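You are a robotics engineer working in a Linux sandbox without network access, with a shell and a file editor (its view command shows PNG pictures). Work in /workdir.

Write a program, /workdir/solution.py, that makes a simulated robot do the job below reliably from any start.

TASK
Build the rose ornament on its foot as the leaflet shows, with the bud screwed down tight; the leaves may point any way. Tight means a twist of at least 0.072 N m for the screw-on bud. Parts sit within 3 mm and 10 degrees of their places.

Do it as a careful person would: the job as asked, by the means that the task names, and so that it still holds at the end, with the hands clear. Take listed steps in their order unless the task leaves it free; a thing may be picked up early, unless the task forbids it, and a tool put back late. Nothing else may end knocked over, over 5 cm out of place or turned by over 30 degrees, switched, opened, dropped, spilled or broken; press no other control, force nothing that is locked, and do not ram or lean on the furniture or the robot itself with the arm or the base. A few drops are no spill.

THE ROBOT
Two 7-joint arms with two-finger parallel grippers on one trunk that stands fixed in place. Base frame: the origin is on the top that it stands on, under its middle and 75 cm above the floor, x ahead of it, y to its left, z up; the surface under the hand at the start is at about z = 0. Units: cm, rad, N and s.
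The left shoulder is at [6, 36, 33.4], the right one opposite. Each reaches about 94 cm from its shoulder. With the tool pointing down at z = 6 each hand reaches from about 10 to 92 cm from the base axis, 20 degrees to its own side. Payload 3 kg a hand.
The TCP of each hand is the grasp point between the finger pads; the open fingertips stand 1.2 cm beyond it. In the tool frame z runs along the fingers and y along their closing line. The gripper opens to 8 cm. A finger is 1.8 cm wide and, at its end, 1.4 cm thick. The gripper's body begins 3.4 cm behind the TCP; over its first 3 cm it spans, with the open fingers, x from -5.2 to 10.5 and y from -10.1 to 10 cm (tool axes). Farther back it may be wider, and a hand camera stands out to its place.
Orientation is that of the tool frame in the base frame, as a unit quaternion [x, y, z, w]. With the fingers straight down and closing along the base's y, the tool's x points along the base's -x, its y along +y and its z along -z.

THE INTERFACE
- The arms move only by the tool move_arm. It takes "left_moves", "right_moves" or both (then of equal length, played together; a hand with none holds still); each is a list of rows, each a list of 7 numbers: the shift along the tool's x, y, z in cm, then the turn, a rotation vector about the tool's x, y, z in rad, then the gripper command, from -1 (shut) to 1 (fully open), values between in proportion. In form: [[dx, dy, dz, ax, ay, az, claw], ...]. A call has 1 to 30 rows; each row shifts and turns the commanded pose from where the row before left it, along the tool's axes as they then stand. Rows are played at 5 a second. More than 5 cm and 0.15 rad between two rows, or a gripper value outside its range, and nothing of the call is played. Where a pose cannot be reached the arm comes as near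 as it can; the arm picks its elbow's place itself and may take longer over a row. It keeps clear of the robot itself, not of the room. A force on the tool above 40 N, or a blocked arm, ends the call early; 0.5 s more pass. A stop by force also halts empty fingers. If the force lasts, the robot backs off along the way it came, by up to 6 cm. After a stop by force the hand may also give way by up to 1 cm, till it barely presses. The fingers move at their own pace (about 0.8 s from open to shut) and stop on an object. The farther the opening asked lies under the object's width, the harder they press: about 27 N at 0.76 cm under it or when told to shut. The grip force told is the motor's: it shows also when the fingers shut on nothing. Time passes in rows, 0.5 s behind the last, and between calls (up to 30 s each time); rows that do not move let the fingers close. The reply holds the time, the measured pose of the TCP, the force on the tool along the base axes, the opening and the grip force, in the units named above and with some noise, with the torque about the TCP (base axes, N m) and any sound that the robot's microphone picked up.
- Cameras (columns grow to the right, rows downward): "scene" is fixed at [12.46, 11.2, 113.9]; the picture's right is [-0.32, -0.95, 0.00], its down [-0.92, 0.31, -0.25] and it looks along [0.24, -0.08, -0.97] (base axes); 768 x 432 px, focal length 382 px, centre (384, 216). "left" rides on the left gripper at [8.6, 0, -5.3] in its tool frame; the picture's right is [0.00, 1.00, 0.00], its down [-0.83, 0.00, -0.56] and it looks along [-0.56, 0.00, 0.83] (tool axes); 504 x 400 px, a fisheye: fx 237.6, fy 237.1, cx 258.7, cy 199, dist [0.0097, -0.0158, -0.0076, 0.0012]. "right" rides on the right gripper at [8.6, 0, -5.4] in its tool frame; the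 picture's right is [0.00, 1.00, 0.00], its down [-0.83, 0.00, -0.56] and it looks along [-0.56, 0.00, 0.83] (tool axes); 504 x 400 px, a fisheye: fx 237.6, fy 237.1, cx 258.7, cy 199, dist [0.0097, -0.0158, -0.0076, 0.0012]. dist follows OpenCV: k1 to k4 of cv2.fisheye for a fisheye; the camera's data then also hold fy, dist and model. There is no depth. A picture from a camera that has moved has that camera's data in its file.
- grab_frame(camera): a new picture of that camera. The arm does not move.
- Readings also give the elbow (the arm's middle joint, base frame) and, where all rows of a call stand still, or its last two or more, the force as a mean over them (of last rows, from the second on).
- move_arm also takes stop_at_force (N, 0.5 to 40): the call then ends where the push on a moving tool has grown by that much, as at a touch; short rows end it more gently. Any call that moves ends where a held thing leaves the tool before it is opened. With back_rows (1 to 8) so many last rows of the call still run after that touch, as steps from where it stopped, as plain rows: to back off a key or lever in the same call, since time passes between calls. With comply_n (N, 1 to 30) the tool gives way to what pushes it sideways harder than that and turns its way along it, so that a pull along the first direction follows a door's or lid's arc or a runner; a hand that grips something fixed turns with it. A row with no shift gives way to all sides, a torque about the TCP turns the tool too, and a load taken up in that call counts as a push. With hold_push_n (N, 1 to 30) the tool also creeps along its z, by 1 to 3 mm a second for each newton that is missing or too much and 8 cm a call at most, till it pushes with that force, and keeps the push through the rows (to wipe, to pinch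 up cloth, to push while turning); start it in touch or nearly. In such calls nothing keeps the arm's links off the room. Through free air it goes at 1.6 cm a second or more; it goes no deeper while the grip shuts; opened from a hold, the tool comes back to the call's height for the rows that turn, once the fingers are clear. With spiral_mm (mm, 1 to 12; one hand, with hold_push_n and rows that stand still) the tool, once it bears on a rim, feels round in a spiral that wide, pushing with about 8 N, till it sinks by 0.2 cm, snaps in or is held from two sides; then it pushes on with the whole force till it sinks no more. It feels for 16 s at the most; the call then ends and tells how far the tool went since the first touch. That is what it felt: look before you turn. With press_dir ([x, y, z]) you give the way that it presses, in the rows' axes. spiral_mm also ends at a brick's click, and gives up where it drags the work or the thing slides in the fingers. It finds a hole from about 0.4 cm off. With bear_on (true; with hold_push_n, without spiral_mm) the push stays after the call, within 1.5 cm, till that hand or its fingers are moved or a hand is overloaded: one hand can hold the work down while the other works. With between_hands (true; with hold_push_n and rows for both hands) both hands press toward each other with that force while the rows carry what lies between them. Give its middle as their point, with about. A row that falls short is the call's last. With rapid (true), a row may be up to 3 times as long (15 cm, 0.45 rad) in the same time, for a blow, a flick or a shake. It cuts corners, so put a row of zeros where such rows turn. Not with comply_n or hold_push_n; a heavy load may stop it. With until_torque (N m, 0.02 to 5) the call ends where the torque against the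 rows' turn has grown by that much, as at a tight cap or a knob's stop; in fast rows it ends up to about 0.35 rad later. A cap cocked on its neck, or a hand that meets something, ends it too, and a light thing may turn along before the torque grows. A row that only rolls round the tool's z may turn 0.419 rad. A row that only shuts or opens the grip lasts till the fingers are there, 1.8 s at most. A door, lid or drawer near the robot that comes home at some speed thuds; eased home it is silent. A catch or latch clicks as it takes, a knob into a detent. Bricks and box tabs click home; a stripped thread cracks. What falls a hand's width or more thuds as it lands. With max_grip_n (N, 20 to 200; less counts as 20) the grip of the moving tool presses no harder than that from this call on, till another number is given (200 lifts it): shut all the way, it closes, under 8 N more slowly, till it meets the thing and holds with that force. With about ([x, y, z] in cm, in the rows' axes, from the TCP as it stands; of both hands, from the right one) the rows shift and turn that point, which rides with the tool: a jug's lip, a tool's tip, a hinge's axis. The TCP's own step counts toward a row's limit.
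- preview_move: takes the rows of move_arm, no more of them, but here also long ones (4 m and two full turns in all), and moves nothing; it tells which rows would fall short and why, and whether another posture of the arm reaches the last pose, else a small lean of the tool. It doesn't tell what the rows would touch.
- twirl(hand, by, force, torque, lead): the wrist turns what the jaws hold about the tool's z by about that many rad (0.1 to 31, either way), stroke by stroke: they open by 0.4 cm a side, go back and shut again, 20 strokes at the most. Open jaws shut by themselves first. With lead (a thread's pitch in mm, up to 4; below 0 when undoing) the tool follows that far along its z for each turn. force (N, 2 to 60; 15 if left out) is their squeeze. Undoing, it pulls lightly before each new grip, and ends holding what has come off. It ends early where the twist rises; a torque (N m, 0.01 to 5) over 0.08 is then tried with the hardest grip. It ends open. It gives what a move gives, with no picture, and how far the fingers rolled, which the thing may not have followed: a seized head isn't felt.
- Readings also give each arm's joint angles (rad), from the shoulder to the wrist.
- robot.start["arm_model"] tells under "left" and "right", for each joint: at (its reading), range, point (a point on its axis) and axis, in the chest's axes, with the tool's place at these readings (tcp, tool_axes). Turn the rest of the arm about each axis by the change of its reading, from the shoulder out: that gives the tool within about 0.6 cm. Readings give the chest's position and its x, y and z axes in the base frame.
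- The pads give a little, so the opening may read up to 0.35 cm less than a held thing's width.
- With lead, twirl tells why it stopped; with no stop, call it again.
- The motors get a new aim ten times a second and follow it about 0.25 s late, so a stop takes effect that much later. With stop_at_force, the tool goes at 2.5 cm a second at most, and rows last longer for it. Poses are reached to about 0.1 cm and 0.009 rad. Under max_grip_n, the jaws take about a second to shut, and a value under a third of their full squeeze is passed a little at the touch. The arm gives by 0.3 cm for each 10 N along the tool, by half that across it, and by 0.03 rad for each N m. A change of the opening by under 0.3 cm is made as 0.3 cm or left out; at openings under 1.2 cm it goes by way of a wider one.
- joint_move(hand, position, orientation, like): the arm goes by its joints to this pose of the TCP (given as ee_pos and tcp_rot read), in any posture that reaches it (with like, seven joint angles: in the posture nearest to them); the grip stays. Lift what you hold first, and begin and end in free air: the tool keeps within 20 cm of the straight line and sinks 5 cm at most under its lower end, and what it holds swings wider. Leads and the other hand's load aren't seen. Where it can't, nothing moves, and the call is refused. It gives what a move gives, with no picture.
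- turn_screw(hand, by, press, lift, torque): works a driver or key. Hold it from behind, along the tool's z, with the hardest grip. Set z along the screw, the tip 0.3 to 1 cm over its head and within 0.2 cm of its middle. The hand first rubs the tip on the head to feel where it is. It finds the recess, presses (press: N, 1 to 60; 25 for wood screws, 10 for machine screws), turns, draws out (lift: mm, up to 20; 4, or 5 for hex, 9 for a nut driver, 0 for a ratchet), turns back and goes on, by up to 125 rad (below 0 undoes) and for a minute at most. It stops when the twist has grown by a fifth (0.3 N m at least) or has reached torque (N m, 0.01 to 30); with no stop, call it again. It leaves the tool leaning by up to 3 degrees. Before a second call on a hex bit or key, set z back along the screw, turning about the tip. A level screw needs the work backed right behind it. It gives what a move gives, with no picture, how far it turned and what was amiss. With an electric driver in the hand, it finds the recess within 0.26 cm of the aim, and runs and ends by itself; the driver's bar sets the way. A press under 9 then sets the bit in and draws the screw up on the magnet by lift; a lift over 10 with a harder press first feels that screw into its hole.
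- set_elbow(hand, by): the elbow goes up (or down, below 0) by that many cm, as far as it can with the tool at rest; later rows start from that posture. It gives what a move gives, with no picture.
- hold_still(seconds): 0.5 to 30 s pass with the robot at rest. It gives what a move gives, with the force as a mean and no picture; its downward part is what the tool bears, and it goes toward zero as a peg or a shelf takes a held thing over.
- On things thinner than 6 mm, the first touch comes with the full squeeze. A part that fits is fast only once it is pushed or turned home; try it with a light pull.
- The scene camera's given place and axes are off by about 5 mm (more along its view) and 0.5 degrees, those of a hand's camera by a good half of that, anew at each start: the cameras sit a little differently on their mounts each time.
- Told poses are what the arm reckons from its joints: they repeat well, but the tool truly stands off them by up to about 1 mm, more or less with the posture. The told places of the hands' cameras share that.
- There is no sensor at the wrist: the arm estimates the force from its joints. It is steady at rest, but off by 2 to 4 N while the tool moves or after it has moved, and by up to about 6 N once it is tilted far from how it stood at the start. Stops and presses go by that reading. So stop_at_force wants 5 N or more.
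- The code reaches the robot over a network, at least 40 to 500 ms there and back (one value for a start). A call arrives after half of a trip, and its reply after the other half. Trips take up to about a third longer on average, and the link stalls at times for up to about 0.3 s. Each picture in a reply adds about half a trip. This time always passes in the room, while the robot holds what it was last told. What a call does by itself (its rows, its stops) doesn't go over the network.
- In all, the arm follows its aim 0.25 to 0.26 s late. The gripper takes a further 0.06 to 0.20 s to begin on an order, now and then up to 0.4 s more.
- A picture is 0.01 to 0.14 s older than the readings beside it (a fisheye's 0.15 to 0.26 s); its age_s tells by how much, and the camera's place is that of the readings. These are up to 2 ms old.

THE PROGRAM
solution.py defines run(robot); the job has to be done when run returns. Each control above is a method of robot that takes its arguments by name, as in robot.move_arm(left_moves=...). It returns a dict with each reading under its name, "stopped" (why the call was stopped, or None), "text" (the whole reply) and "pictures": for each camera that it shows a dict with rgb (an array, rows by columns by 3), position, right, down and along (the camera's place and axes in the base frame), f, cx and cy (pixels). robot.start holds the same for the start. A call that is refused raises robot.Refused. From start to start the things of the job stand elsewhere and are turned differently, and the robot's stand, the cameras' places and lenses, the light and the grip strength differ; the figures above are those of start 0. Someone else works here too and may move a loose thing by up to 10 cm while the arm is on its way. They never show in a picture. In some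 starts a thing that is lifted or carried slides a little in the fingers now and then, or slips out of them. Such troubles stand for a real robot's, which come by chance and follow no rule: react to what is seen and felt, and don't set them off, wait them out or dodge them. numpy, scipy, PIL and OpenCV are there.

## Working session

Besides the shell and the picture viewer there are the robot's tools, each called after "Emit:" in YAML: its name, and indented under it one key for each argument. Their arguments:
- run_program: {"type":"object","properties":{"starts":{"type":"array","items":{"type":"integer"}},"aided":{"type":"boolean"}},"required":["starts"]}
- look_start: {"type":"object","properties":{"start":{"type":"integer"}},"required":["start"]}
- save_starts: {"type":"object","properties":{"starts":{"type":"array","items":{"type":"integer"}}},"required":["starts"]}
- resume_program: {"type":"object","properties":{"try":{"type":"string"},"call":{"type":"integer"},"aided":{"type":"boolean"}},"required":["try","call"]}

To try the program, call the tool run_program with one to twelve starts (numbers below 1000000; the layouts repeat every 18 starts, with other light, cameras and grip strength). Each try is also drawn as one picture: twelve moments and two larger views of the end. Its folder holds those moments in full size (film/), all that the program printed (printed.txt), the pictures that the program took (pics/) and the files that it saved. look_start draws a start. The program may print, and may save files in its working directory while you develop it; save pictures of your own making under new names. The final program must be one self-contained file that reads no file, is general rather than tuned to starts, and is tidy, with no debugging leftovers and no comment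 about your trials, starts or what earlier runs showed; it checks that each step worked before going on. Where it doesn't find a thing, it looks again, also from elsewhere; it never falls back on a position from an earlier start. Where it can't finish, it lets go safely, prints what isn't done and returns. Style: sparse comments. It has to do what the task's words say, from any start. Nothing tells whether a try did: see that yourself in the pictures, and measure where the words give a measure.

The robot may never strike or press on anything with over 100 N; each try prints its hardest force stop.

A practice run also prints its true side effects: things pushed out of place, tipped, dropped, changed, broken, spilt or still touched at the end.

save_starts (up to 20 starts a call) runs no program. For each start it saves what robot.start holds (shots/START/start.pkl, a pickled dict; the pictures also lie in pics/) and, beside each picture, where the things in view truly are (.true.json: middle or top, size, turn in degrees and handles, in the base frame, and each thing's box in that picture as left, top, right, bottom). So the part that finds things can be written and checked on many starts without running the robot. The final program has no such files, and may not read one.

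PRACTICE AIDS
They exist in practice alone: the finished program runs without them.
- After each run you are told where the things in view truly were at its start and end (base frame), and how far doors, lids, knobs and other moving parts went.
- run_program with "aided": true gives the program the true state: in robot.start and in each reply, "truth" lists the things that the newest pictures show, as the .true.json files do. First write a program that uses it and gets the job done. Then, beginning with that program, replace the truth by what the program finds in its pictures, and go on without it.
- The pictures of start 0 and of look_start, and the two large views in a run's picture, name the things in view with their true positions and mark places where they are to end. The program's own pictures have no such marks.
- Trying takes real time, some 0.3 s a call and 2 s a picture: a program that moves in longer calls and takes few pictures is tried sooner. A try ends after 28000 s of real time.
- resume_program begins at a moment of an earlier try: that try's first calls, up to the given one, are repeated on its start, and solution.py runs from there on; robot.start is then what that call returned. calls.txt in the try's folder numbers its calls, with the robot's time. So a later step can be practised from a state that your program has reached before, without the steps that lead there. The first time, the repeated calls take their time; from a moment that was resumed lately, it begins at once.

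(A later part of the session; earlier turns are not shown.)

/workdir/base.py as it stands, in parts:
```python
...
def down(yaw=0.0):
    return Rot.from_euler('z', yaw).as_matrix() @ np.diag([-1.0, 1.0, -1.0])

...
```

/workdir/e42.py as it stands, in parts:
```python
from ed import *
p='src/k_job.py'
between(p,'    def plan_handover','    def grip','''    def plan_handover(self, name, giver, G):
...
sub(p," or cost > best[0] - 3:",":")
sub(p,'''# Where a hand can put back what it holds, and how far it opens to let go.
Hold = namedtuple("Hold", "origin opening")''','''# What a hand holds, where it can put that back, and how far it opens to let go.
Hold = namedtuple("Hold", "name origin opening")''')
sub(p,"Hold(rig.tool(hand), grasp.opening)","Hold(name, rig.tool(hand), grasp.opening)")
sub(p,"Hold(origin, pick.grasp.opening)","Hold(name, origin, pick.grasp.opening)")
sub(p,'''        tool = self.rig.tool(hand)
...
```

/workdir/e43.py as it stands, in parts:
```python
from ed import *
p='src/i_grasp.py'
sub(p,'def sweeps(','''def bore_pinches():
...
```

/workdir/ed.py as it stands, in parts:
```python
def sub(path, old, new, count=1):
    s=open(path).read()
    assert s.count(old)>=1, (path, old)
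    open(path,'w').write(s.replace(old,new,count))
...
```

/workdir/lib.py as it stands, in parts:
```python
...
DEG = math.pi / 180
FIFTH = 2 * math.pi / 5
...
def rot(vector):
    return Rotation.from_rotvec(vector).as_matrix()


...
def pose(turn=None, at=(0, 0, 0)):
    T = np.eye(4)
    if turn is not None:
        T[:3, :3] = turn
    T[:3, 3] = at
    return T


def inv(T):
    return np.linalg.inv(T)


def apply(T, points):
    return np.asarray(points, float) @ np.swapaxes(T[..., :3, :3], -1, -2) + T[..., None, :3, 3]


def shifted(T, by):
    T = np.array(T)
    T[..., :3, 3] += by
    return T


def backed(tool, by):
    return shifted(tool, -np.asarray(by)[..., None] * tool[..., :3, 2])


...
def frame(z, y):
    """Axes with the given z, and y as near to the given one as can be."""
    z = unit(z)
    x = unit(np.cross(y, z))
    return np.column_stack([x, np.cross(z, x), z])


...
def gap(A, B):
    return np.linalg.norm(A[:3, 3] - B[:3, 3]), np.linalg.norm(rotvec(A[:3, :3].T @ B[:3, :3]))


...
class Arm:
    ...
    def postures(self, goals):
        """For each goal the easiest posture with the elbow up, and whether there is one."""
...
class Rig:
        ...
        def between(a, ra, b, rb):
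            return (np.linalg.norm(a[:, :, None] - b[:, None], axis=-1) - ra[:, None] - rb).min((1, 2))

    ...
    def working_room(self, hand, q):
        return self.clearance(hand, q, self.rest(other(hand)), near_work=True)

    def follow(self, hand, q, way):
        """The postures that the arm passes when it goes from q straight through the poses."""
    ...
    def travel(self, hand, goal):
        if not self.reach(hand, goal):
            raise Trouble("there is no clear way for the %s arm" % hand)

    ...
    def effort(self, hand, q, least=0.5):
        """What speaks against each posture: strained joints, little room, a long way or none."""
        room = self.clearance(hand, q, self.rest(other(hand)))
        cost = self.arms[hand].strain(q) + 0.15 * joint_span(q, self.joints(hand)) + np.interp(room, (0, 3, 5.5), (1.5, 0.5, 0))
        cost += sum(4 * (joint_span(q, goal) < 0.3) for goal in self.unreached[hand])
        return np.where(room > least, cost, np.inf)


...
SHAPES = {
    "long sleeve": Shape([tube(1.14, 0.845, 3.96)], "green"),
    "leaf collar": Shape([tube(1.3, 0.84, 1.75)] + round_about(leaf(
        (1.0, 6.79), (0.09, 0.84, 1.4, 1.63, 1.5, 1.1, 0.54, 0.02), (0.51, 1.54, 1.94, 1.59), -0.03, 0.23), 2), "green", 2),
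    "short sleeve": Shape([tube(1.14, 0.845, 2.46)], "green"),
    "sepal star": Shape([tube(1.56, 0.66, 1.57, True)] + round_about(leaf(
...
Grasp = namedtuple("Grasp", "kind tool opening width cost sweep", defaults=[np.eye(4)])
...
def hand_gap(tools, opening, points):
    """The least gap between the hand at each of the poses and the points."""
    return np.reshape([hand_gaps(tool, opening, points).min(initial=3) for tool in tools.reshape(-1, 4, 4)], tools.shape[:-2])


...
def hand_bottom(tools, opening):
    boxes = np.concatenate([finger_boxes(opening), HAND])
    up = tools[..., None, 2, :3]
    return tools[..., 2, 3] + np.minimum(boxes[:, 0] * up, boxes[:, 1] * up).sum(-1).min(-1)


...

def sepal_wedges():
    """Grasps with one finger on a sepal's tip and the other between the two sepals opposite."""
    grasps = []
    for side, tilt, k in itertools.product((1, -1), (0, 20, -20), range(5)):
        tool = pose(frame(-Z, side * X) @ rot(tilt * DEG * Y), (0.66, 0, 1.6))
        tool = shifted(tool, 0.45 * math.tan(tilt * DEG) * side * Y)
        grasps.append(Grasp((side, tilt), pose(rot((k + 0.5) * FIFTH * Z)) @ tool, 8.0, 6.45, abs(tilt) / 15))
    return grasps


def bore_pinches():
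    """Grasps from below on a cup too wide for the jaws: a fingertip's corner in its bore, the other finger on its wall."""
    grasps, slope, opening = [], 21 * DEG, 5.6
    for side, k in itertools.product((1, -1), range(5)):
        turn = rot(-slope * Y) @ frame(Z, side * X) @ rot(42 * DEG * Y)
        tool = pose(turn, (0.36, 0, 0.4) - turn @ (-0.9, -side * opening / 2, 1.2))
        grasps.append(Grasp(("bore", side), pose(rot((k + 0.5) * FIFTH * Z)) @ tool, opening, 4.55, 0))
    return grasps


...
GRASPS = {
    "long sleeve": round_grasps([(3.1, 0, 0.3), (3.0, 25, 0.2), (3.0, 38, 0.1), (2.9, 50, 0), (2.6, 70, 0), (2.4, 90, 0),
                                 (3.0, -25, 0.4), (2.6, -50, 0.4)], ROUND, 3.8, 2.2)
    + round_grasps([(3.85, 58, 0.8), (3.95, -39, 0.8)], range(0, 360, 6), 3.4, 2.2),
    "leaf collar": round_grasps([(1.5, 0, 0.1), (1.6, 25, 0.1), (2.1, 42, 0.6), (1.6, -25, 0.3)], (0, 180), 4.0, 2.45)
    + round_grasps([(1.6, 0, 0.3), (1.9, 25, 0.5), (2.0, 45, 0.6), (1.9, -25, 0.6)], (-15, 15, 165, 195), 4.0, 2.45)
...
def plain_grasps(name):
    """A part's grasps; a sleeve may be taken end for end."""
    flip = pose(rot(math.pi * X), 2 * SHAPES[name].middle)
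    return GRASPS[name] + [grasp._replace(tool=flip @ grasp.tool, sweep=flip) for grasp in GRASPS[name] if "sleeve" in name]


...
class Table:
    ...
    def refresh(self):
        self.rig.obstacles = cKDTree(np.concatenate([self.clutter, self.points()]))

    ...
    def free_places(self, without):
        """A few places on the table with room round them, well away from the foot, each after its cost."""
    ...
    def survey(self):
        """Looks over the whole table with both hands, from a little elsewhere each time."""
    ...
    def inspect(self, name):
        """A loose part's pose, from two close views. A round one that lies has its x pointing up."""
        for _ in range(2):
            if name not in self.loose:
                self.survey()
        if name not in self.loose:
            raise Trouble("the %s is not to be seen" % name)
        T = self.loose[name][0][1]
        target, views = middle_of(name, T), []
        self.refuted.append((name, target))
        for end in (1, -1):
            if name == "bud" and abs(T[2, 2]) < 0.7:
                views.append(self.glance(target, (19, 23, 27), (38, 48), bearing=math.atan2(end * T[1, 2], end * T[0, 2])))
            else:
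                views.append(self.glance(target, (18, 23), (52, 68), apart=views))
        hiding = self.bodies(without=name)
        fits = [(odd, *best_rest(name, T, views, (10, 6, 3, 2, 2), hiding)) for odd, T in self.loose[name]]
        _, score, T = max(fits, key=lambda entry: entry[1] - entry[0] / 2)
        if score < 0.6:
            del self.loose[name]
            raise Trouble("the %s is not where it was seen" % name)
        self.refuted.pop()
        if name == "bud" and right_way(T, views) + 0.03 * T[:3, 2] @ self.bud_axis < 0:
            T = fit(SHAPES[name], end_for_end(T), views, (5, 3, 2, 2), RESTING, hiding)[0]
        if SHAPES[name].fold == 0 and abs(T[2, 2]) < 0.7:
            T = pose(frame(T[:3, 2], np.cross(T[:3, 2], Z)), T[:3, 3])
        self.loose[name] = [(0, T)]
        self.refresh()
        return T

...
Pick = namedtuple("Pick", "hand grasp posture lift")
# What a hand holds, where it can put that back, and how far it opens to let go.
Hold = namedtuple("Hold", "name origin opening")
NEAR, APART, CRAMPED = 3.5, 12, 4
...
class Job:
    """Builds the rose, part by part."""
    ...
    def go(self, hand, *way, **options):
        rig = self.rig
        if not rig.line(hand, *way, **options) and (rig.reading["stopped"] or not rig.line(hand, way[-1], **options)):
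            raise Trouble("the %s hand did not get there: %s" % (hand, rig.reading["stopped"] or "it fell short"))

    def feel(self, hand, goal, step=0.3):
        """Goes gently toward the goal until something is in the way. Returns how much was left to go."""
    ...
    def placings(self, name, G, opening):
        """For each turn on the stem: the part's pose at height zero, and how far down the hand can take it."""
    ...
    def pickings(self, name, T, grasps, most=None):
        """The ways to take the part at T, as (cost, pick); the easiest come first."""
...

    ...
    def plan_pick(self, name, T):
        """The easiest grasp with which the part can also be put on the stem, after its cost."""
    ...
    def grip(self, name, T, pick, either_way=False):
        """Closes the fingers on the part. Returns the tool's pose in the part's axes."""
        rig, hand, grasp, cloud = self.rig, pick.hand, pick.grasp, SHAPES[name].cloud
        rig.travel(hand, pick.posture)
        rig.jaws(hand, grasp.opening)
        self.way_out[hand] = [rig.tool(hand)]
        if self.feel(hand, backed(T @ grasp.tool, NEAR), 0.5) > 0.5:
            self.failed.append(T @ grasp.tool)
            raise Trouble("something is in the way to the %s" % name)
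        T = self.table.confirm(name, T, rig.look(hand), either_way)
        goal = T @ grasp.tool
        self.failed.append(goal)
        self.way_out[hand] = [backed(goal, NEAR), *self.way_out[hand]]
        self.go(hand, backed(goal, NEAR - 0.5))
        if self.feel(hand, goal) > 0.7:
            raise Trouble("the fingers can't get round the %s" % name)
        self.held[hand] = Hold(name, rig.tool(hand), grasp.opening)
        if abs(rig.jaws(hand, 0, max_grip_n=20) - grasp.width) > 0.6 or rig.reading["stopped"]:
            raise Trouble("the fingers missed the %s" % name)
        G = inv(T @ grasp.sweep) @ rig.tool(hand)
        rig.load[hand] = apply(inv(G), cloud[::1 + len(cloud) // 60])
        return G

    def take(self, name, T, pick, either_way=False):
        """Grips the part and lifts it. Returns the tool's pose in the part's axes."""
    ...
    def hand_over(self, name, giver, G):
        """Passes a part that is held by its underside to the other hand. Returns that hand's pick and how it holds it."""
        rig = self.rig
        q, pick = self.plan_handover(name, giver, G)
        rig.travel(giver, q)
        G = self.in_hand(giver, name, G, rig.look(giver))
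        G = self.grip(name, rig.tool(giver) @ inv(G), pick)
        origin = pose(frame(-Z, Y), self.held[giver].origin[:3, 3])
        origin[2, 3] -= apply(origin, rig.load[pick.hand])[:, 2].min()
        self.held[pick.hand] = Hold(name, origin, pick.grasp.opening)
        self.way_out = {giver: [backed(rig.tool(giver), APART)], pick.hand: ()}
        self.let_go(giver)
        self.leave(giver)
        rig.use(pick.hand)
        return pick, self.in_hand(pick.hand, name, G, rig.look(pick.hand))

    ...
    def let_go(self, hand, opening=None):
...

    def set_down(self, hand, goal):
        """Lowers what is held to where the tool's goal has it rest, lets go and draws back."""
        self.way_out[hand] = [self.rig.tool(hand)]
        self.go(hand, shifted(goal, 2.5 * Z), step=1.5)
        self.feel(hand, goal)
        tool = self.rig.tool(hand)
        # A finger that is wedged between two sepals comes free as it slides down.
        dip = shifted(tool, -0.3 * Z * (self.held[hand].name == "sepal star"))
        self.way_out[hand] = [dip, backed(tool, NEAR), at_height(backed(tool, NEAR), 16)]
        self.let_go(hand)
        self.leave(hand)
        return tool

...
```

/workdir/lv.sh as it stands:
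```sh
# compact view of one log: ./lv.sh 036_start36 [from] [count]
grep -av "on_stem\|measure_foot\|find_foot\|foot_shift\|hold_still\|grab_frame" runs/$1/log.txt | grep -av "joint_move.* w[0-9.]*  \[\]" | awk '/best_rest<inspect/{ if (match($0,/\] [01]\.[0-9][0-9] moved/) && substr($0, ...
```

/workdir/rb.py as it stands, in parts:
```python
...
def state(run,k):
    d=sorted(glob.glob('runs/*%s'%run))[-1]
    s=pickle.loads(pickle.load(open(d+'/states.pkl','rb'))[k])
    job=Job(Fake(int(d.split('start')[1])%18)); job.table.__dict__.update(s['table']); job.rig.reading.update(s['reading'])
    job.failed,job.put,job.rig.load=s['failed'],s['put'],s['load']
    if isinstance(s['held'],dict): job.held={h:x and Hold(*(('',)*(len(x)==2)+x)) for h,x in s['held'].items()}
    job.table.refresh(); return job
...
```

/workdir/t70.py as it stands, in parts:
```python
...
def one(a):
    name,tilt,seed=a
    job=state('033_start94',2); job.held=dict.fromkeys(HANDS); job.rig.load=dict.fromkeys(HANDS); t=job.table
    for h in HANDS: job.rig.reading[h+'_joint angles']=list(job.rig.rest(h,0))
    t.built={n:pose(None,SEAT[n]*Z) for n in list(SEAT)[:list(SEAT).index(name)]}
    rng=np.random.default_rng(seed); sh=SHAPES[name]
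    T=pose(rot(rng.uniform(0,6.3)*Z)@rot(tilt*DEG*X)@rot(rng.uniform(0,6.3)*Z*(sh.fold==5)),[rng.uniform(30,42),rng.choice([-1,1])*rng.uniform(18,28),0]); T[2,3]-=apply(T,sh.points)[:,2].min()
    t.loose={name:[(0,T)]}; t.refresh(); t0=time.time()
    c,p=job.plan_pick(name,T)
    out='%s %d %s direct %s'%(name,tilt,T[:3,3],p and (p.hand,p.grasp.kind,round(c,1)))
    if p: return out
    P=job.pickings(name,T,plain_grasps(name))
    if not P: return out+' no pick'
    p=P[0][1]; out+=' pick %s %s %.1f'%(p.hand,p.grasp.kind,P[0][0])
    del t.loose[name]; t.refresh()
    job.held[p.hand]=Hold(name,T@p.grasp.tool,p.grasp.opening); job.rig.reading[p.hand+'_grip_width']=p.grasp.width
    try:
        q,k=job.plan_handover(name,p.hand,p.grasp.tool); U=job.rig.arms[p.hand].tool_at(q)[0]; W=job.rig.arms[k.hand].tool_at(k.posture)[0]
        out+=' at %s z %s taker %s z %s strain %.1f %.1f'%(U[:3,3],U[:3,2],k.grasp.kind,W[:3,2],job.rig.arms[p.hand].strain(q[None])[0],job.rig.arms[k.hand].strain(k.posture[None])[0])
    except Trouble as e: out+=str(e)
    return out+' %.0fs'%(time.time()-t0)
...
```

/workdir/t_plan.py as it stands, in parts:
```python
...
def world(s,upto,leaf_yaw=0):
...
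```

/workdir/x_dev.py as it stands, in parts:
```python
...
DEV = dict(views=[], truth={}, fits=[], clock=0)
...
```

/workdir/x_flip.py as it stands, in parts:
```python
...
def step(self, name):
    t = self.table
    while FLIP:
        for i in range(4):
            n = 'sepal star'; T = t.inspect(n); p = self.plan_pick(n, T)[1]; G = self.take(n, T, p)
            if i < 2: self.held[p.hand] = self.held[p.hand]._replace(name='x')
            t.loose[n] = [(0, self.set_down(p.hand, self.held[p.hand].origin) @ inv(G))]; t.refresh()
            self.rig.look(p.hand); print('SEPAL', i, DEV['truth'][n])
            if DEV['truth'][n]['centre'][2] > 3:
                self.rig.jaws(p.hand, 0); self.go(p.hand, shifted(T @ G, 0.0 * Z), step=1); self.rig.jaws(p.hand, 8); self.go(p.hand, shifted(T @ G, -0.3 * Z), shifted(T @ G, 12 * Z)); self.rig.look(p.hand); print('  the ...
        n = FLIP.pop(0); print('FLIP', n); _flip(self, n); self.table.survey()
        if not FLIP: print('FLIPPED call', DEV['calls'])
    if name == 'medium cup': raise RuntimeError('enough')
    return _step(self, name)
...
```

```bash
cd /workdir; cat > e44.py <<'EOF'
from ed import *
p='src/i_grasp.py'
between(p,'def sepal_wedges','def bore_pinches','''def sepal_pairs():
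    """Grasps across two neighbouring sepals, whose outer edges run side by side."""
    grasps = []
    for side, tilt, k in itertools.product((1, -1), (0, 22, -22), range(5)):
        tool = pose(frame(-Z, side * Y) @ rot(tilt * DEG * Y), (2.55, 0, 1.12))
        grasps.append(Grasp((side, tilt), pose(rot(k * FIFTH * Z)) @ backed(tool, 0.7 if tilt else 0.4), 6.2, 4.6, abs(tilt) / 60))
    return grasps


''')
sub(p,"sepal_wedges()","sepal_pairs()")
p='src/k_job.py'
sub(p,'''        # A finger that is wedged between two sepals comes free as it slides down.
        dip = shifted(tool, -0.3 * Z * (self.held[hand].name == "sepal star"))
        self.way_out[hand] = [dip, backed''','''        self.way_out[hand] = [backed''')
sub(p,'''# What a hand holds, where it can put that back, and how far it opens to let go.
Hold = namedtuple("Hold", "name origin opening")''','''# Where a hand can put back what it holds, and how far it opens to let go.
Hold = namedtuple("Hold", "origin opening")''')
sub(p,"Hold(name, rig.tool","Hold(rig.tool"); sub(p,"Hold(name, origin","Hold(origin")
sub('t70.py',"Hold(name,T@","Hold(T@"); sub('rb.py',"Hold(*(('',)*(len(x)==2)+x))","Hold(*x[-2:])")
sub('x_flip.py',"            if i < 2: self.held[p.hand] = self.held[p.hand]._replace(name='x')\n","")
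sub('x_flip.py',"range(4)","range(2)")
EOF
python3 e44.py; ./mk.sh; cat > t74.py <<'EOF'
from t_plan import *
sh=SHAPES['sepal star']; job,_=world(0,'sepal star')
for g in GRASPS['sepal star'][:30:5]:
    L=apply(inv(g.tool),sh.cloud); m=(abs(L[:,0])<0.9)&(L[:,2]<1.2)
    print(g.kind,hand_bottom(g.tool,g.opening).round(2),' y range',L[m,1].min().round(2),L[m,1].max().round(2), 'gap',hand_gap(g.tool,g.opening,sh.cloud).round(2), job.placings('sepal star',g.tool,g.opening)[1])
EOF
python3 t74.py; cat lib.py x_dev.py x_flip.py > solution.py; python3 -c "import solution"
```

```text
(1, 0) 0.32  y range -2.35 2.35 gap 0.75 [12. 12. 12. 12. 12.]
(1, 22) 0.32  y range -2.35 2.35 gap 0.75 [11.2 11.2 11.2 11.2 11.2]
(1, -22) 0.32  y range -2.35 2.35 gap 0.75 [13.2 13.2 13.2 13.2 13.2]
(-1, 0) 0.32  y range -2.35 2.35 gap 0.75 [12. 12. 12. 12. 12.]
(-1, 22) 0.32  y range -2.35 2.35 gap 0.75 [13.2 13.2 13.2 13.2 13.2]
(-1, -22) 0.32  y range -2.35 2.35 gap 0.75 [11.2 11.2 11.2 11.2 11.2]
```

Emit:
run_program:
  starts: [0]
  aided: true

```text
start 0: the program ran to its end; ended at 784 s after 431 calls; force stops 0; side effects: none; picture: runs/038_start0/film.png
truly, at the start (base frame, cm): ornament foot middle [21.7, -1.9, 8.7], turned 71.0 degrees; long stem sleeve middle [20.0, 24.7, 2.9], turned -90.0 degrees; leaf collar middle [35.8, -14.5, 1.9], turned 8.0 degrees; short stem sleeve middle [31.1, -22.7, 2.2], turned -177.0 degrees; sepal star middle [22.1, 13.6, 1.7], turned -12.0 degrees; large petal cup middle [35.8, 38.7, 3.2], turned -127.0 degrees; medium petal cup middle [35.7, -36.6, 3.1], turned -112.0 degrees; small petal cup middle [33.4, 17.1, 2.9], turned -123.0 degrees; screw-on bud middle [21.5, -15.1, 2.5], turned 1.0 degrees;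 glue nozzle middle [48.0, -34.5, 16.9], turned to 120.0 degrees (shut 0.0, open 120.0); glue bottle collar middle [48.0, -34.5, 15.0], turned -128.0 degrees; bird house ornament middle [50.9, -60.7, 13.8], turned -144.0 degrees; glue bottle middle [48.0, -34.5, 7.8], turned -128.0 degrees; oval sign middle [50.0, -59.5, 9.1], turned -144.0 degrees; orange middle [64.7, -52.6, 10.6], turned -41.0 degrees; orange middle [67.4, -59.1, 16.4], turned -90.0 degrees
truly, at the end (base frame, cm): ornament foot middle [21.6, -1.9, 8.7], turned 70.0 degrees; long stem sleeve middle [21.6, -1.9, 4.8], turned -131.0 degrees; leaf collar middle [21.7, -1.9, 7.8], turned -64.0 degrees; short stem sleeve middle [21.7, -1.9, 9.8], turned 180.0 degrees; sepal star middle [21.7, -2.2, 11.9], turned 0.0 degrees; large petal cup middle [21.8, -1.8, 14.9], turned -74.0 degrees; medium petal cup middle [35.7, -36.6, 3.1], turned -112.0 degrees; small petal cup middle [33.4, 17.1, 2.9], turned -123.0 degrees; screw-on bud middle [43.8, 28.2, 1.5], turned 86.0 degrees; narrow three-petal cone middle [42.9, 1.4, 2.7], its own corners [[40.3, 4.3, 0.2], [41.7, -2.4, 0.2], [45.4, -1.4, 0.2], [46.0, 4.1, 0.1]], 67% lying open; wide three-petal cone middle [43.2, 9.7, 1.8], its own corners [[39.7, 13.0, 1.6], [40.5, 5.7, 0.9], [42.3, 5.7, 3.0], [45.8, 10.3, 0.3]], 49% lying open; parts board middle [26.8, -27.7, 0.5], turned -93.0 degrees; wide two-petal cone middle [49.6, -3.6, 1.1], its own corners [[46.6, -2.8, 2.3], [48.6, -6.3, 0.1], [49.7, -7.0, 1.5], [51.4, -2.1, 0.4]], 47% lying open; one-petal cone middle [54.1, -10.0, 0.6], its own corners [[52.4, -8.9, 1.3], [52.3, -11.1, 1.1], [55.7, -10.3, 0.2], [55.7, -9.9, 0.2]], 84% lying open; paper bud middle [52.0, -16.9, 0.4], its own corners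 [[50.4, -15.8, 0.5], [50.2, -17.2, 0.5], [53.5, -17.5, 0.2], [53.6, -17.1, 0.2]], 100% lying open; glue nozzle middle [48.0, -34.5, 16.9], turned to 120.0 degrees (shut 0.0, open 120.0)
truly, parts that move: glue nozzle turns from 0 (shut) to 120 (open) degrees: 120 at the start, 120 to 120 on the way, 120 at the end; thirty second key slides from 0 (shut) to 2 (open) mm: -0 at the start, -0 to -0 on the way, -0 at the end; sixty second key slides from 0 (shut) to 2 (open) mm: -0 at the start, -0 to -0 on the way, -0 at the end
```

```bash
cd /workdir; ./lv.sh 038_start0 1 90 200| grep -av "move_arm play<line.* w[0-9.]*  \[\]" | grep -av "long sleeve\|short sleeve\|leaf collar\|bud" | head -64
```

```text
recover []  t=2 call 2 cpu 1
survey []  t=2 call 2 cpu 1
   fit#3 best_rest<inspect sepal star v[11, 12] 0.89 moved 0.21/0.1 err [ 0.1  -0.06 -0.02] tilt 0/0 dyaw 0
take sepal star: right kind (-1, 0) sweep 0.0/0.00 lift [ 8.99 -0.33 10.1 ] q [ 1.12  0.21  0.    2.28 -0.    0.64  0.38]
   fit#5 confirm<grip sepal star v[13] 0.86 moved 0.02/0.1 err [ 0.08 -0.04 -0.02] tilt 0/0 dyaw 0
  call 59 move_arm play<jaws<grip<take [20.33 12.21  2.44] F[-0.2, 0.8, 1.1] M[-0.28, -0.28, 0.07] w4.64  []
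SEPAL 0 {'name': 'sepal star', 'centre': [22.2, 13.7, 1.7], 'size': [7.6, 7.3, 1.6], 'yaw': -12.0, 'tilt': 0, 'foot_top_z': [0.9, 2.5]}
   fit#6 best_rest<inspect sepal star v[16, 17] 0.88 moved 0.03/0.3 err [ 0.09 -0.05 -0.02] tilt 0/0 dyaw 0
take sepal star: right kind (-1, 0) sweep 0.0/0.00 lift [ 9.   -0.29 10.1 ] q [ 1.12  0.22  0.    2.28 -0.    0.64  0.38]
   fit#7 confirm<grip sepal star v[18] 0.84 moved 0.04/0.1 err [ 0.05 -0.03 -0.02] tilt 0/0 dyaw 0
  call 85 move_arm play<jaws<grip<take [20.35 12.36  2.34] F[-0.5, -0.3, 1.0] M[-0.01, -0.25, 0.08] w4.64  []
SEPAL 1 {'name': 'sepal star', 'centre': [22.2, 13.7, 1.7], 'size': [7.6, 7.3, 1.6], 'yaw': -13.0, 'tilt': 0, 'foot_top_z': [0.9, 2.5]}
FLIP large cup
   fit#8 best_rest<inspect large cup v[21, 22] 0.83 moved 0.35/25.1 err [ 0.08  0.01 -0.01] tilt 0/0 dyaw -0
take large cup: left kind (1, 0) sweep 0.0/0.00 lift [ 0.   0.  10.1] q [-0.28 -0.    0.    2.45  0.18  1.21 -1.35]
   fit#11 confirm<grip large cup v[23] 0.78 moved 0.10/0.3 err [ 0.    0.04 -0.01] tilt 0/0 dyaw -0
  call 117 move_arm play<jaws<grip<take [40.44 42.08  5.31] F[0.9, -0.7, -1.2] M[0.09, 0.05, -0.05] w0.47  []
plan_handover ['large cup', 'left']  t=0 call 121 cpu 29
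  -> q [-0.63  0.13  0.    2.53  0.91  1.81  1.24] taker ('bore', -1) [ 1.06  0.3   0.    1.79  0.03  0.63 -0.66]
  call 128 move_arm play<jaws<grip<hand_over [40.43 26.13 33.73] F[0.9, -0.8, 1.8] M[-0.06, 0.02, 0.07] w5.62  []
   fit#12 confirm<grip large cup v[26] 0.80 moved 0.12/0.4 err [ 0.32 -0.18  0.05] tilt 110/110 dyaw 36
  call 134 move_arm play<jaws<grip<hand_over [42.72 30.34 22.73] F[0.4, -2.6, 2.3] M[-0.14, -0.19, 0.08] w0.0  []
Trouble: the fingers missed the large cup
recover []  t=252 call 134 cpu 41
survey []  t=273 call 145 cpu 41
  -> left (3.2, -90) rest [40.89 28.51  1.62] axis [ 0.99 -0.16 -0.  ]
  call 207 move_arm play<jaws<grip<take [ 21.49 -15.24   2.45] F[0.0, -0.8, 1.5] M[0.2, 0.14, 0.07] w3.06  []
  call 235 move_arm play<jaws<grip<take [20.06 24.67  3.74] F[3.6, -2.8, -2.0] M[0.3, 0.03, -0.07] w2.27  []
recover []  t=0 call 259 cpu 77
survey []  t=0 call 259 cpu 77
  call 314 move_arm play<jaws<grip<take [ 28.32 -16.27   2.42] F[-1.6, -0.5, -0.1] M[0.11, -0.26, 0.02] w2.45  []
  call 347 move_arm play<jaws<grip<take [ 31.07 -22.69   2.75] F[0.2, 3.3, -2.2] M[-0.36, -0.16, 0.09] w2.2  []
add ['sepal star']  t=0 call 364 cpu 101
   fit#53 best_rest<inspect sepal star v[72, 73] 0.87 moved 0.20/0.1 err [ 0.09 -0.04 -0.02] tilt 0/0 dyaw 0
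take sepal star: right kind (-1, 0) sweep 0.0/0.00 lift [ 0.   0.  10.1] q [ 1.21  0.22 -0.    2.27  0.    0.65 -2.02]
   fit#55 confirm<grip sepal star v[74] 0.89 moved 0.05/0.2 err [ 0.04 -0.02 -0.02] tilt 0/0 dyaw 0
  call 379 move_arm play<jaws<grip<take [24.85 14.26  2.36] F[-0.1, 1.1, 0.3] M[-0.12, -0.38, 0.15] w4.64  []
thread ['right', 'sepal star']  t=708 call 387 cpu 104
add ['large cup']  t=0 call 394 cpu 105
   fit#59 best_rest<inspect large cup v[78, 79] 0.83 moved 0.37/24.2 err [0.06 0.03 0.01] tilt 1/0 dyaw 0
take large cup: left kind (1, -18) sweep 0.0/0.00 lift [ 0.   0.  10.1] q [ 0.44 -0.37 -0.    2.88 -0.57  1.08 -2.62]
   fit#62 confirm<grip large cup v[80] 0.61 moved 0.04/0.4 err [ 0.11 -0.   -0.01] tilt 0/0 dyaw -0
  call 415 move_arm play<jaws<grip<take [32.65 33.79  5.47] F[2.5, -1.9, -0.5] M[0.16, -0.12, 0.24] w0.43  []
thread ['left', 'large cup']  t=771 call 424 cpu 108
Traceback (most recent call last):
  File "solution.py", line 2105, in run
    _run(Spy(robot))
    ~~~~^^^^^^^^^^^^
  File "solution.py", line 2013, in run
    Job(robot).run()
    ~~~~~~~~~~~~~~^^
  File "solution.py", line 1988, in run
    self.step(name)
    ~~~~~~~~~^^^^^^
  File "solution.py", line 2146, in step
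    if name == 'medium cup': raise RuntimeError('enough')
                             ^^^^^^^^^^^^^^^^^^^^^^^^^^^^
RuntimeError: enough
```

```bash
cd /workdir; cat > x_flip.py <<'EOF'

FLIP = ['large cup']
_step = Job.step
def _flip(job, name):
    t, rig = job.table, job.rig
    T = t.inspect(name); p = job.plan_pick(name, T)[1]
    G = job.take(name, T, p)
    best = (np.inf,)
    turns = Rotation.random(6000, random_state=1).as_matrix(); turns = turns[(turns[:, 2, 2] < -0.72) & (turns[:, 2, 2] > -0.85)]
    for (c, place), extra in itertools.product(t.free_places(name)[:2], (0, 3, 6)):
        U = np.array([pose(R, place - R @ SHAPES[name].middle) for R in turns]); U[:, 2, 3] += 0.2 - apply(U, SHAPES[name].points)[..., 2].min(1)
        up = np.maximum(0, 0.5 - hand_bottom(U @ G, 3)) + extra; tools = shifted(U @ G, up[:, None] * Z)
        q, f = rig.arms[p.hand].postures(shifted(tools, 6 * Z)); passed, good = rig.follow(p.hand, q, [tools])
        cost = np.where(f & good & (rig.working_room(p.hand, passed[:, -1]) > 0), rig.effort(p.hand, q) + c + up, np.inf); i = cost.argmin()
        best = min(best, (cost[i], q[i], tools[i], up[i], turns[i, 2, 2]), key=first)
    print('lay', best[0], best[3:])
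    rig.travel(p.hand, best[1]); job.feel(p.hand, best[2]); job.let_go(p.hand, 5)
    job.go(p.hand, shifted(rig.tool(p.hand), -5 * rig.tool(p.hand)[:3, 2] * [1, 1, 0] + 2 * Z), step=0.7); job.go(p.hand, shifted(rig.tool(p.hand), 10 * Z))
def step(self, name):
    t = self.table
    while FLIP:
        n = FLIP.pop(0); print('FLIP', n); _flip(self, n); self.table.survey(); print(DEV['truth'][n], 'FLIPPED call', DEV['calls'])
    n = 'large cup'
    if DEV['truth'][n]['tilt'] < 90: raise RuntimeError('not flipped')
    for i in range(3):
        T = t.inspect(n); p = self.pickings(n, T, plain_grasps(n))[0][1]; G = self.take(n, T, p)
        print('HELD', DEV['truth'][n], gap(G, p.grasp.tool))
        if i == 2: p, G = self.hand_over(n, p.hand, G); raise RuntimeError('enough')
        t.loose[n] = [(0, self.set_down(p.hand, self.held[p.hand].origin) @ inv(G))]; t.refresh()
Job.step = step
EOF
cat lib.py x_dev.py x_flip.py > solution.py; python3 -c "import solution"
```

```text
(no output)
```

Emit:
run_program:
  starts: [0]
  aided: true

```text
start 0: the program ran to its end; ended at 202 s after 115 calls; force stops 0; side effects: none; picture: runs/039_start0/film.png
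truly, at the start (base frame, cm): ornament foot middle [21.7, -1.9, 8.7], turned 71.0 degrees; long stem sleeve middle [20.0, 24.7, 2.9], turned -90.0 degrees; leaf collar middle [35.8, -14.5, 1.9], turned 8.0 degrees; short stem sleeve middle [31.1, -22.7, 2.2], turned -177.0 degrees; sepal star middle [22.1, 13.6, 1.7], turned -12.0 degrees; large petal cup middle [35.8, 38.7, 3.2], turned -127.0 degrees; medium petal cup middle [35.7, -36.6, 3.1], turned -112.0 degrees; small petal cup middle [33.4, 17.1, 2.9], turned -123.0 degrees; screw-on bud middle [21.5, -15.1, 2.5], turned 1.0 degrees; glue nozzle middle [48.0, -34.5, 16.9], turned to 120.0 degrees (shut 0.0, open 120.0); glue bottle collar middle [48.0, -34.5, 15.0], turned -128.0 degrees; bird house ornament middle [50.9, -60.7, 13.8], turned -144.0 degrees; glue bottle middle [48.0, -34.5, 7.8], turned -128.0 degrees; oval sign middle [50.0, -59.5, 9.1], turned -144.0 degrees; orange middle [64.7, -52.6, 10.6], turned -41.0 degrees; orange middle [67.4, -59.1, 16.4], turned -90.0 degrees
truly, at the end (base frame, cm): ornament foot middle [21.7, -1.9, 8.7], turned 71.0 degrees; long stem sleeve middle [20.0, 24.7, 2.9], turned -90.0 degrees; leaf collar middle [35.8, -14.5, 1.9], turned 8.0 degrees; short stem sleeve middle [31.1, -22.7, 2.2], turned -177.0 degrees; sepal star middle [22.1, 13.6, 1.7], turned -12.0 degrees; large petal cup middle [40.9, 31.6, 2.3], turned 127.0 degrees; medium petal cup middle [35.7, -36.6, 3.1], turned -112.0 degrees; small petal cup middle [33.4, 17.1, 2.9], turned -123.0 degrees; screw-on bud middle [21.5, -15.1, 2.5], turned 1.0 degrees; narrow three-petal cone middle [42.9, 1.4, 2.7], its own corners [[40.3, 4.3, 0.2], [41.7, -2.4, 0.2], [45.4, -1.4, 0.2], [46.0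, 4.1, 0.1]], 67% lying open; wide three-petal cone middle [43.2, 9.7, 1.8], its own corners [[39.7, 13.0, 1.6], [40.5, 5.7, 0.9], [42.3, 5.7, 3.0], [45.8, 10.3, 0.3]], 49% lying open; parts board middle [26.8, -27.7, 0.5], turned -93.0 degrees; wide two-petal cone middle [49.6, -3.6, 1.1], its own corners [[46.6, -2.8, 2.3], [48.6, -6.3, 0.1], [49.7, -7.0, 1.5], [51.4, -2.1, 0.4]], 47% lying open; one-petal cone middle [54.1, -10.0, 0.6], its own corners [[52.4, -8.9, 1.3], [52.3, -11.1, 1.1], [55.7, -10.3, 0.2], [55.7, -9.9, 0.2]], 84% lying open; parts board middle [26.1, 28.6, 0.5], turned -90.0 degrees; paper bud middle [52.0, -16.9, 0.4], its own corners [[50.4, -15.8, 0.5], [50.2, -17.2, 0.5], [53.5, -17.5, 0.2], [53.6, -17.1, 0.2]], 100% lying open
truly, parts that move: glue nozzle turns from 0 (shut) to 120 (open) degrees: 120 at the start, 120 to 120 on the way, 120 at the end; thirty second key slides from 0 (shut) to 2 (open) mm: -0 at the start, -0 to -0 on the way, -0 at the end; sixty second key slides from 0 (shut) to 2 (open) mm: -0 at the start, -0 to -0 on the way, -0 at the end
```

```bash
cd /workdir; ./lv.sh 039_start0 4 14 260| grep -av "move_arm play<line.* w[0-9.]*  \[\]"
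```

```text
   fit#3 best_rest<inspect large cup v[11, 12] 0.85 moved 0.36/25.3 err [0.05 0.03 0.05] tilt 0/0 dyaw -0
take large cup: left kind (1, 0) sweep 0.0/0.00 lift [ 0.   0.  10.1] q [-0.28  0.    0.    2.45  0.18  1.21 -1.35]
   fit#6 confirm<grip large cup v[13] 0.79 moved 0.07/0.2 err [-0.02  0.04 -0.01] tilt 0/0 dyaw -0
  call 61 move_arm play<jaws<grip<take [40.44 42.18  5.43] F[-1.0, 0.2, -1.8] M[-0.05, -0.07, 0.02] w0.43  []
lay 7.44817760266954 (np.float64(5.851862295604771), np.float64(-0.726799905461241))
  call 68 move_arm play<line<feel<step [40.02 35.4  13.83] F[-3.3, 0.7, -1.3] M[-0.15, -0.07, 0.26] w0.43 stopped in row 20 (left hand): the force on the tool changed by as much as was asked; the commanded pose now l []
survey []  t=132 call 71 cpu 28
{'name': 'large petal cup', 'centre': [40.9, 31.6, 2.3], 'size': [11.6, 11.7, 4.6], 'yaw': 127.0, 'tilt': 0, 'foot_top_z': [0.0, 4.6]} FLIPPED call 115
Traceback (most recent call last):
  File "solution.py", line 2105, in run
    _run(Spy(robot))
    ~~~~^^^^^^^^^^^^
  File "solution.py", line 2013, in run
    Job(robot).run()
```

```bash
cd /workdir && ls && wc -l src/* && cat mk.sh && cat lg.sh && cat lv.sh
```

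```text
__pycache__
ba.py
ba1.pkl
ba_init.pkl
ba_init.py
base.py
bound.pkl
buds.pkl
buds2.pkl
build_data.py
close.pkl
data.py
dv.py
e1.py
e2.py
e3.py
e4.py
e40.py
e41.py
e42.py
e43.py
e44.py
e5.py
e6.py
ed.py
k_job_v1.bak
lg.sh
lib.py
lib_old.py
lv.sh
m0.png
m1.png
m2.png
mk.sh
pics
rb.py
runs
shapes0.py
shots
solution.py
src
src_033
start0
t1.py
t10.py
t11.py
t12.py
t13.py
t14.py
t15.py
t16.py
t17.py
t18.py
t19.py
t2.py
t20.py
t21.py
t22.py
t23.py
t24.py
t25.py
t26.py
t27.py
t28.py
t29.py
t3.py
t30.py
t31.py
t32.py
t33.py
t34.py
t35.py
t36.py
t37.py
t38.py
t39.py
t4.py
t40.py
t41.py
t42.py
t43.py
t44.py
t45.py
t46.py
t47.py
t48.py
t49.py
t5.py
t50.py
t51.py
t52.py
t53.py
t54.py
t55.py
t56.py
t57.py
t58.py
t59.py
t6.py
t60.py
t61.py
t62.py
t63.py
t64.py
t65.py
t66.py
t67.py
t68.py
t7.py
t70.py
t71.py
t72.py
t73.py
t74.py
t8.py
t9.py
t_bud0.py
t_close.py
t_col.py
t_end.py
t_find.py
t_fing.py
t_fit0.py
t_kin.py
t_ov.py
t_plan.py
t_rank.py
t_show.py
t_stem0.py
t_sv.py
t_yaw.py
truth.py
truths.txt
viz.py
x_base.py
x_data.py
x_dev.py
x_flip.py
x_hand.py
x_look.py
x_phys.py
x_phys2.py
x_prev.py
x_probe.py
x_ref.py
x_res.py
x_rest.py
x_screw.py
x_tol.py
x_wedge.py
   106 src/a_geo.py
   105 src/b_kin.py
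   130 src/c_cam.py
   219 src/d_rig.py
   157 src/e_shape.py
   199 src/f_fit.py
    32 src/g_parts.py
   130 src/h_survey.py
   153 src/i_grasp.py
   237 src/j_table.py
   545 src/k_job.py
  2013 total
cat src/[a-z]_*.py > lib.py
for r in runs/$1*; do echo "== $r thread-retries: $(grep -ac 'in_hand<thread' $r/log.txt) refused: $(grep -ac REFUSED $r/log.txt) $(grep -a '^END' $r/log.txt | cut -c1-22)"; grep -an "^Trouble\|^shift\|^screw\|^Not\|^The\|Error\|heard" $r/log.txt | sed 's/ F\[.*\] w/ w/' | cut -c1-140; done
# compact view of one log: ./lv.sh 036_start36 [from] [count]
grep -av "on_stem\|measure_foot\|find_foot\|foot_shift\|hold_still\|grab_frame" runs/$1/log.txt | grep -av "joint_move.* w[0-9.]*  \[\]" | awk '/best_rest<inspect/{ if (match($0,/\] [01]\.[0-9][0-9] moved/) && substr($0,RSTART+2,4)+0<0.6) next; k=$3 $4 $5 $6; if (k==last) next; last=k } {print}' | cut -c1-${4:-175} | tail -n +${2:-1} | head -${3:-200}
```

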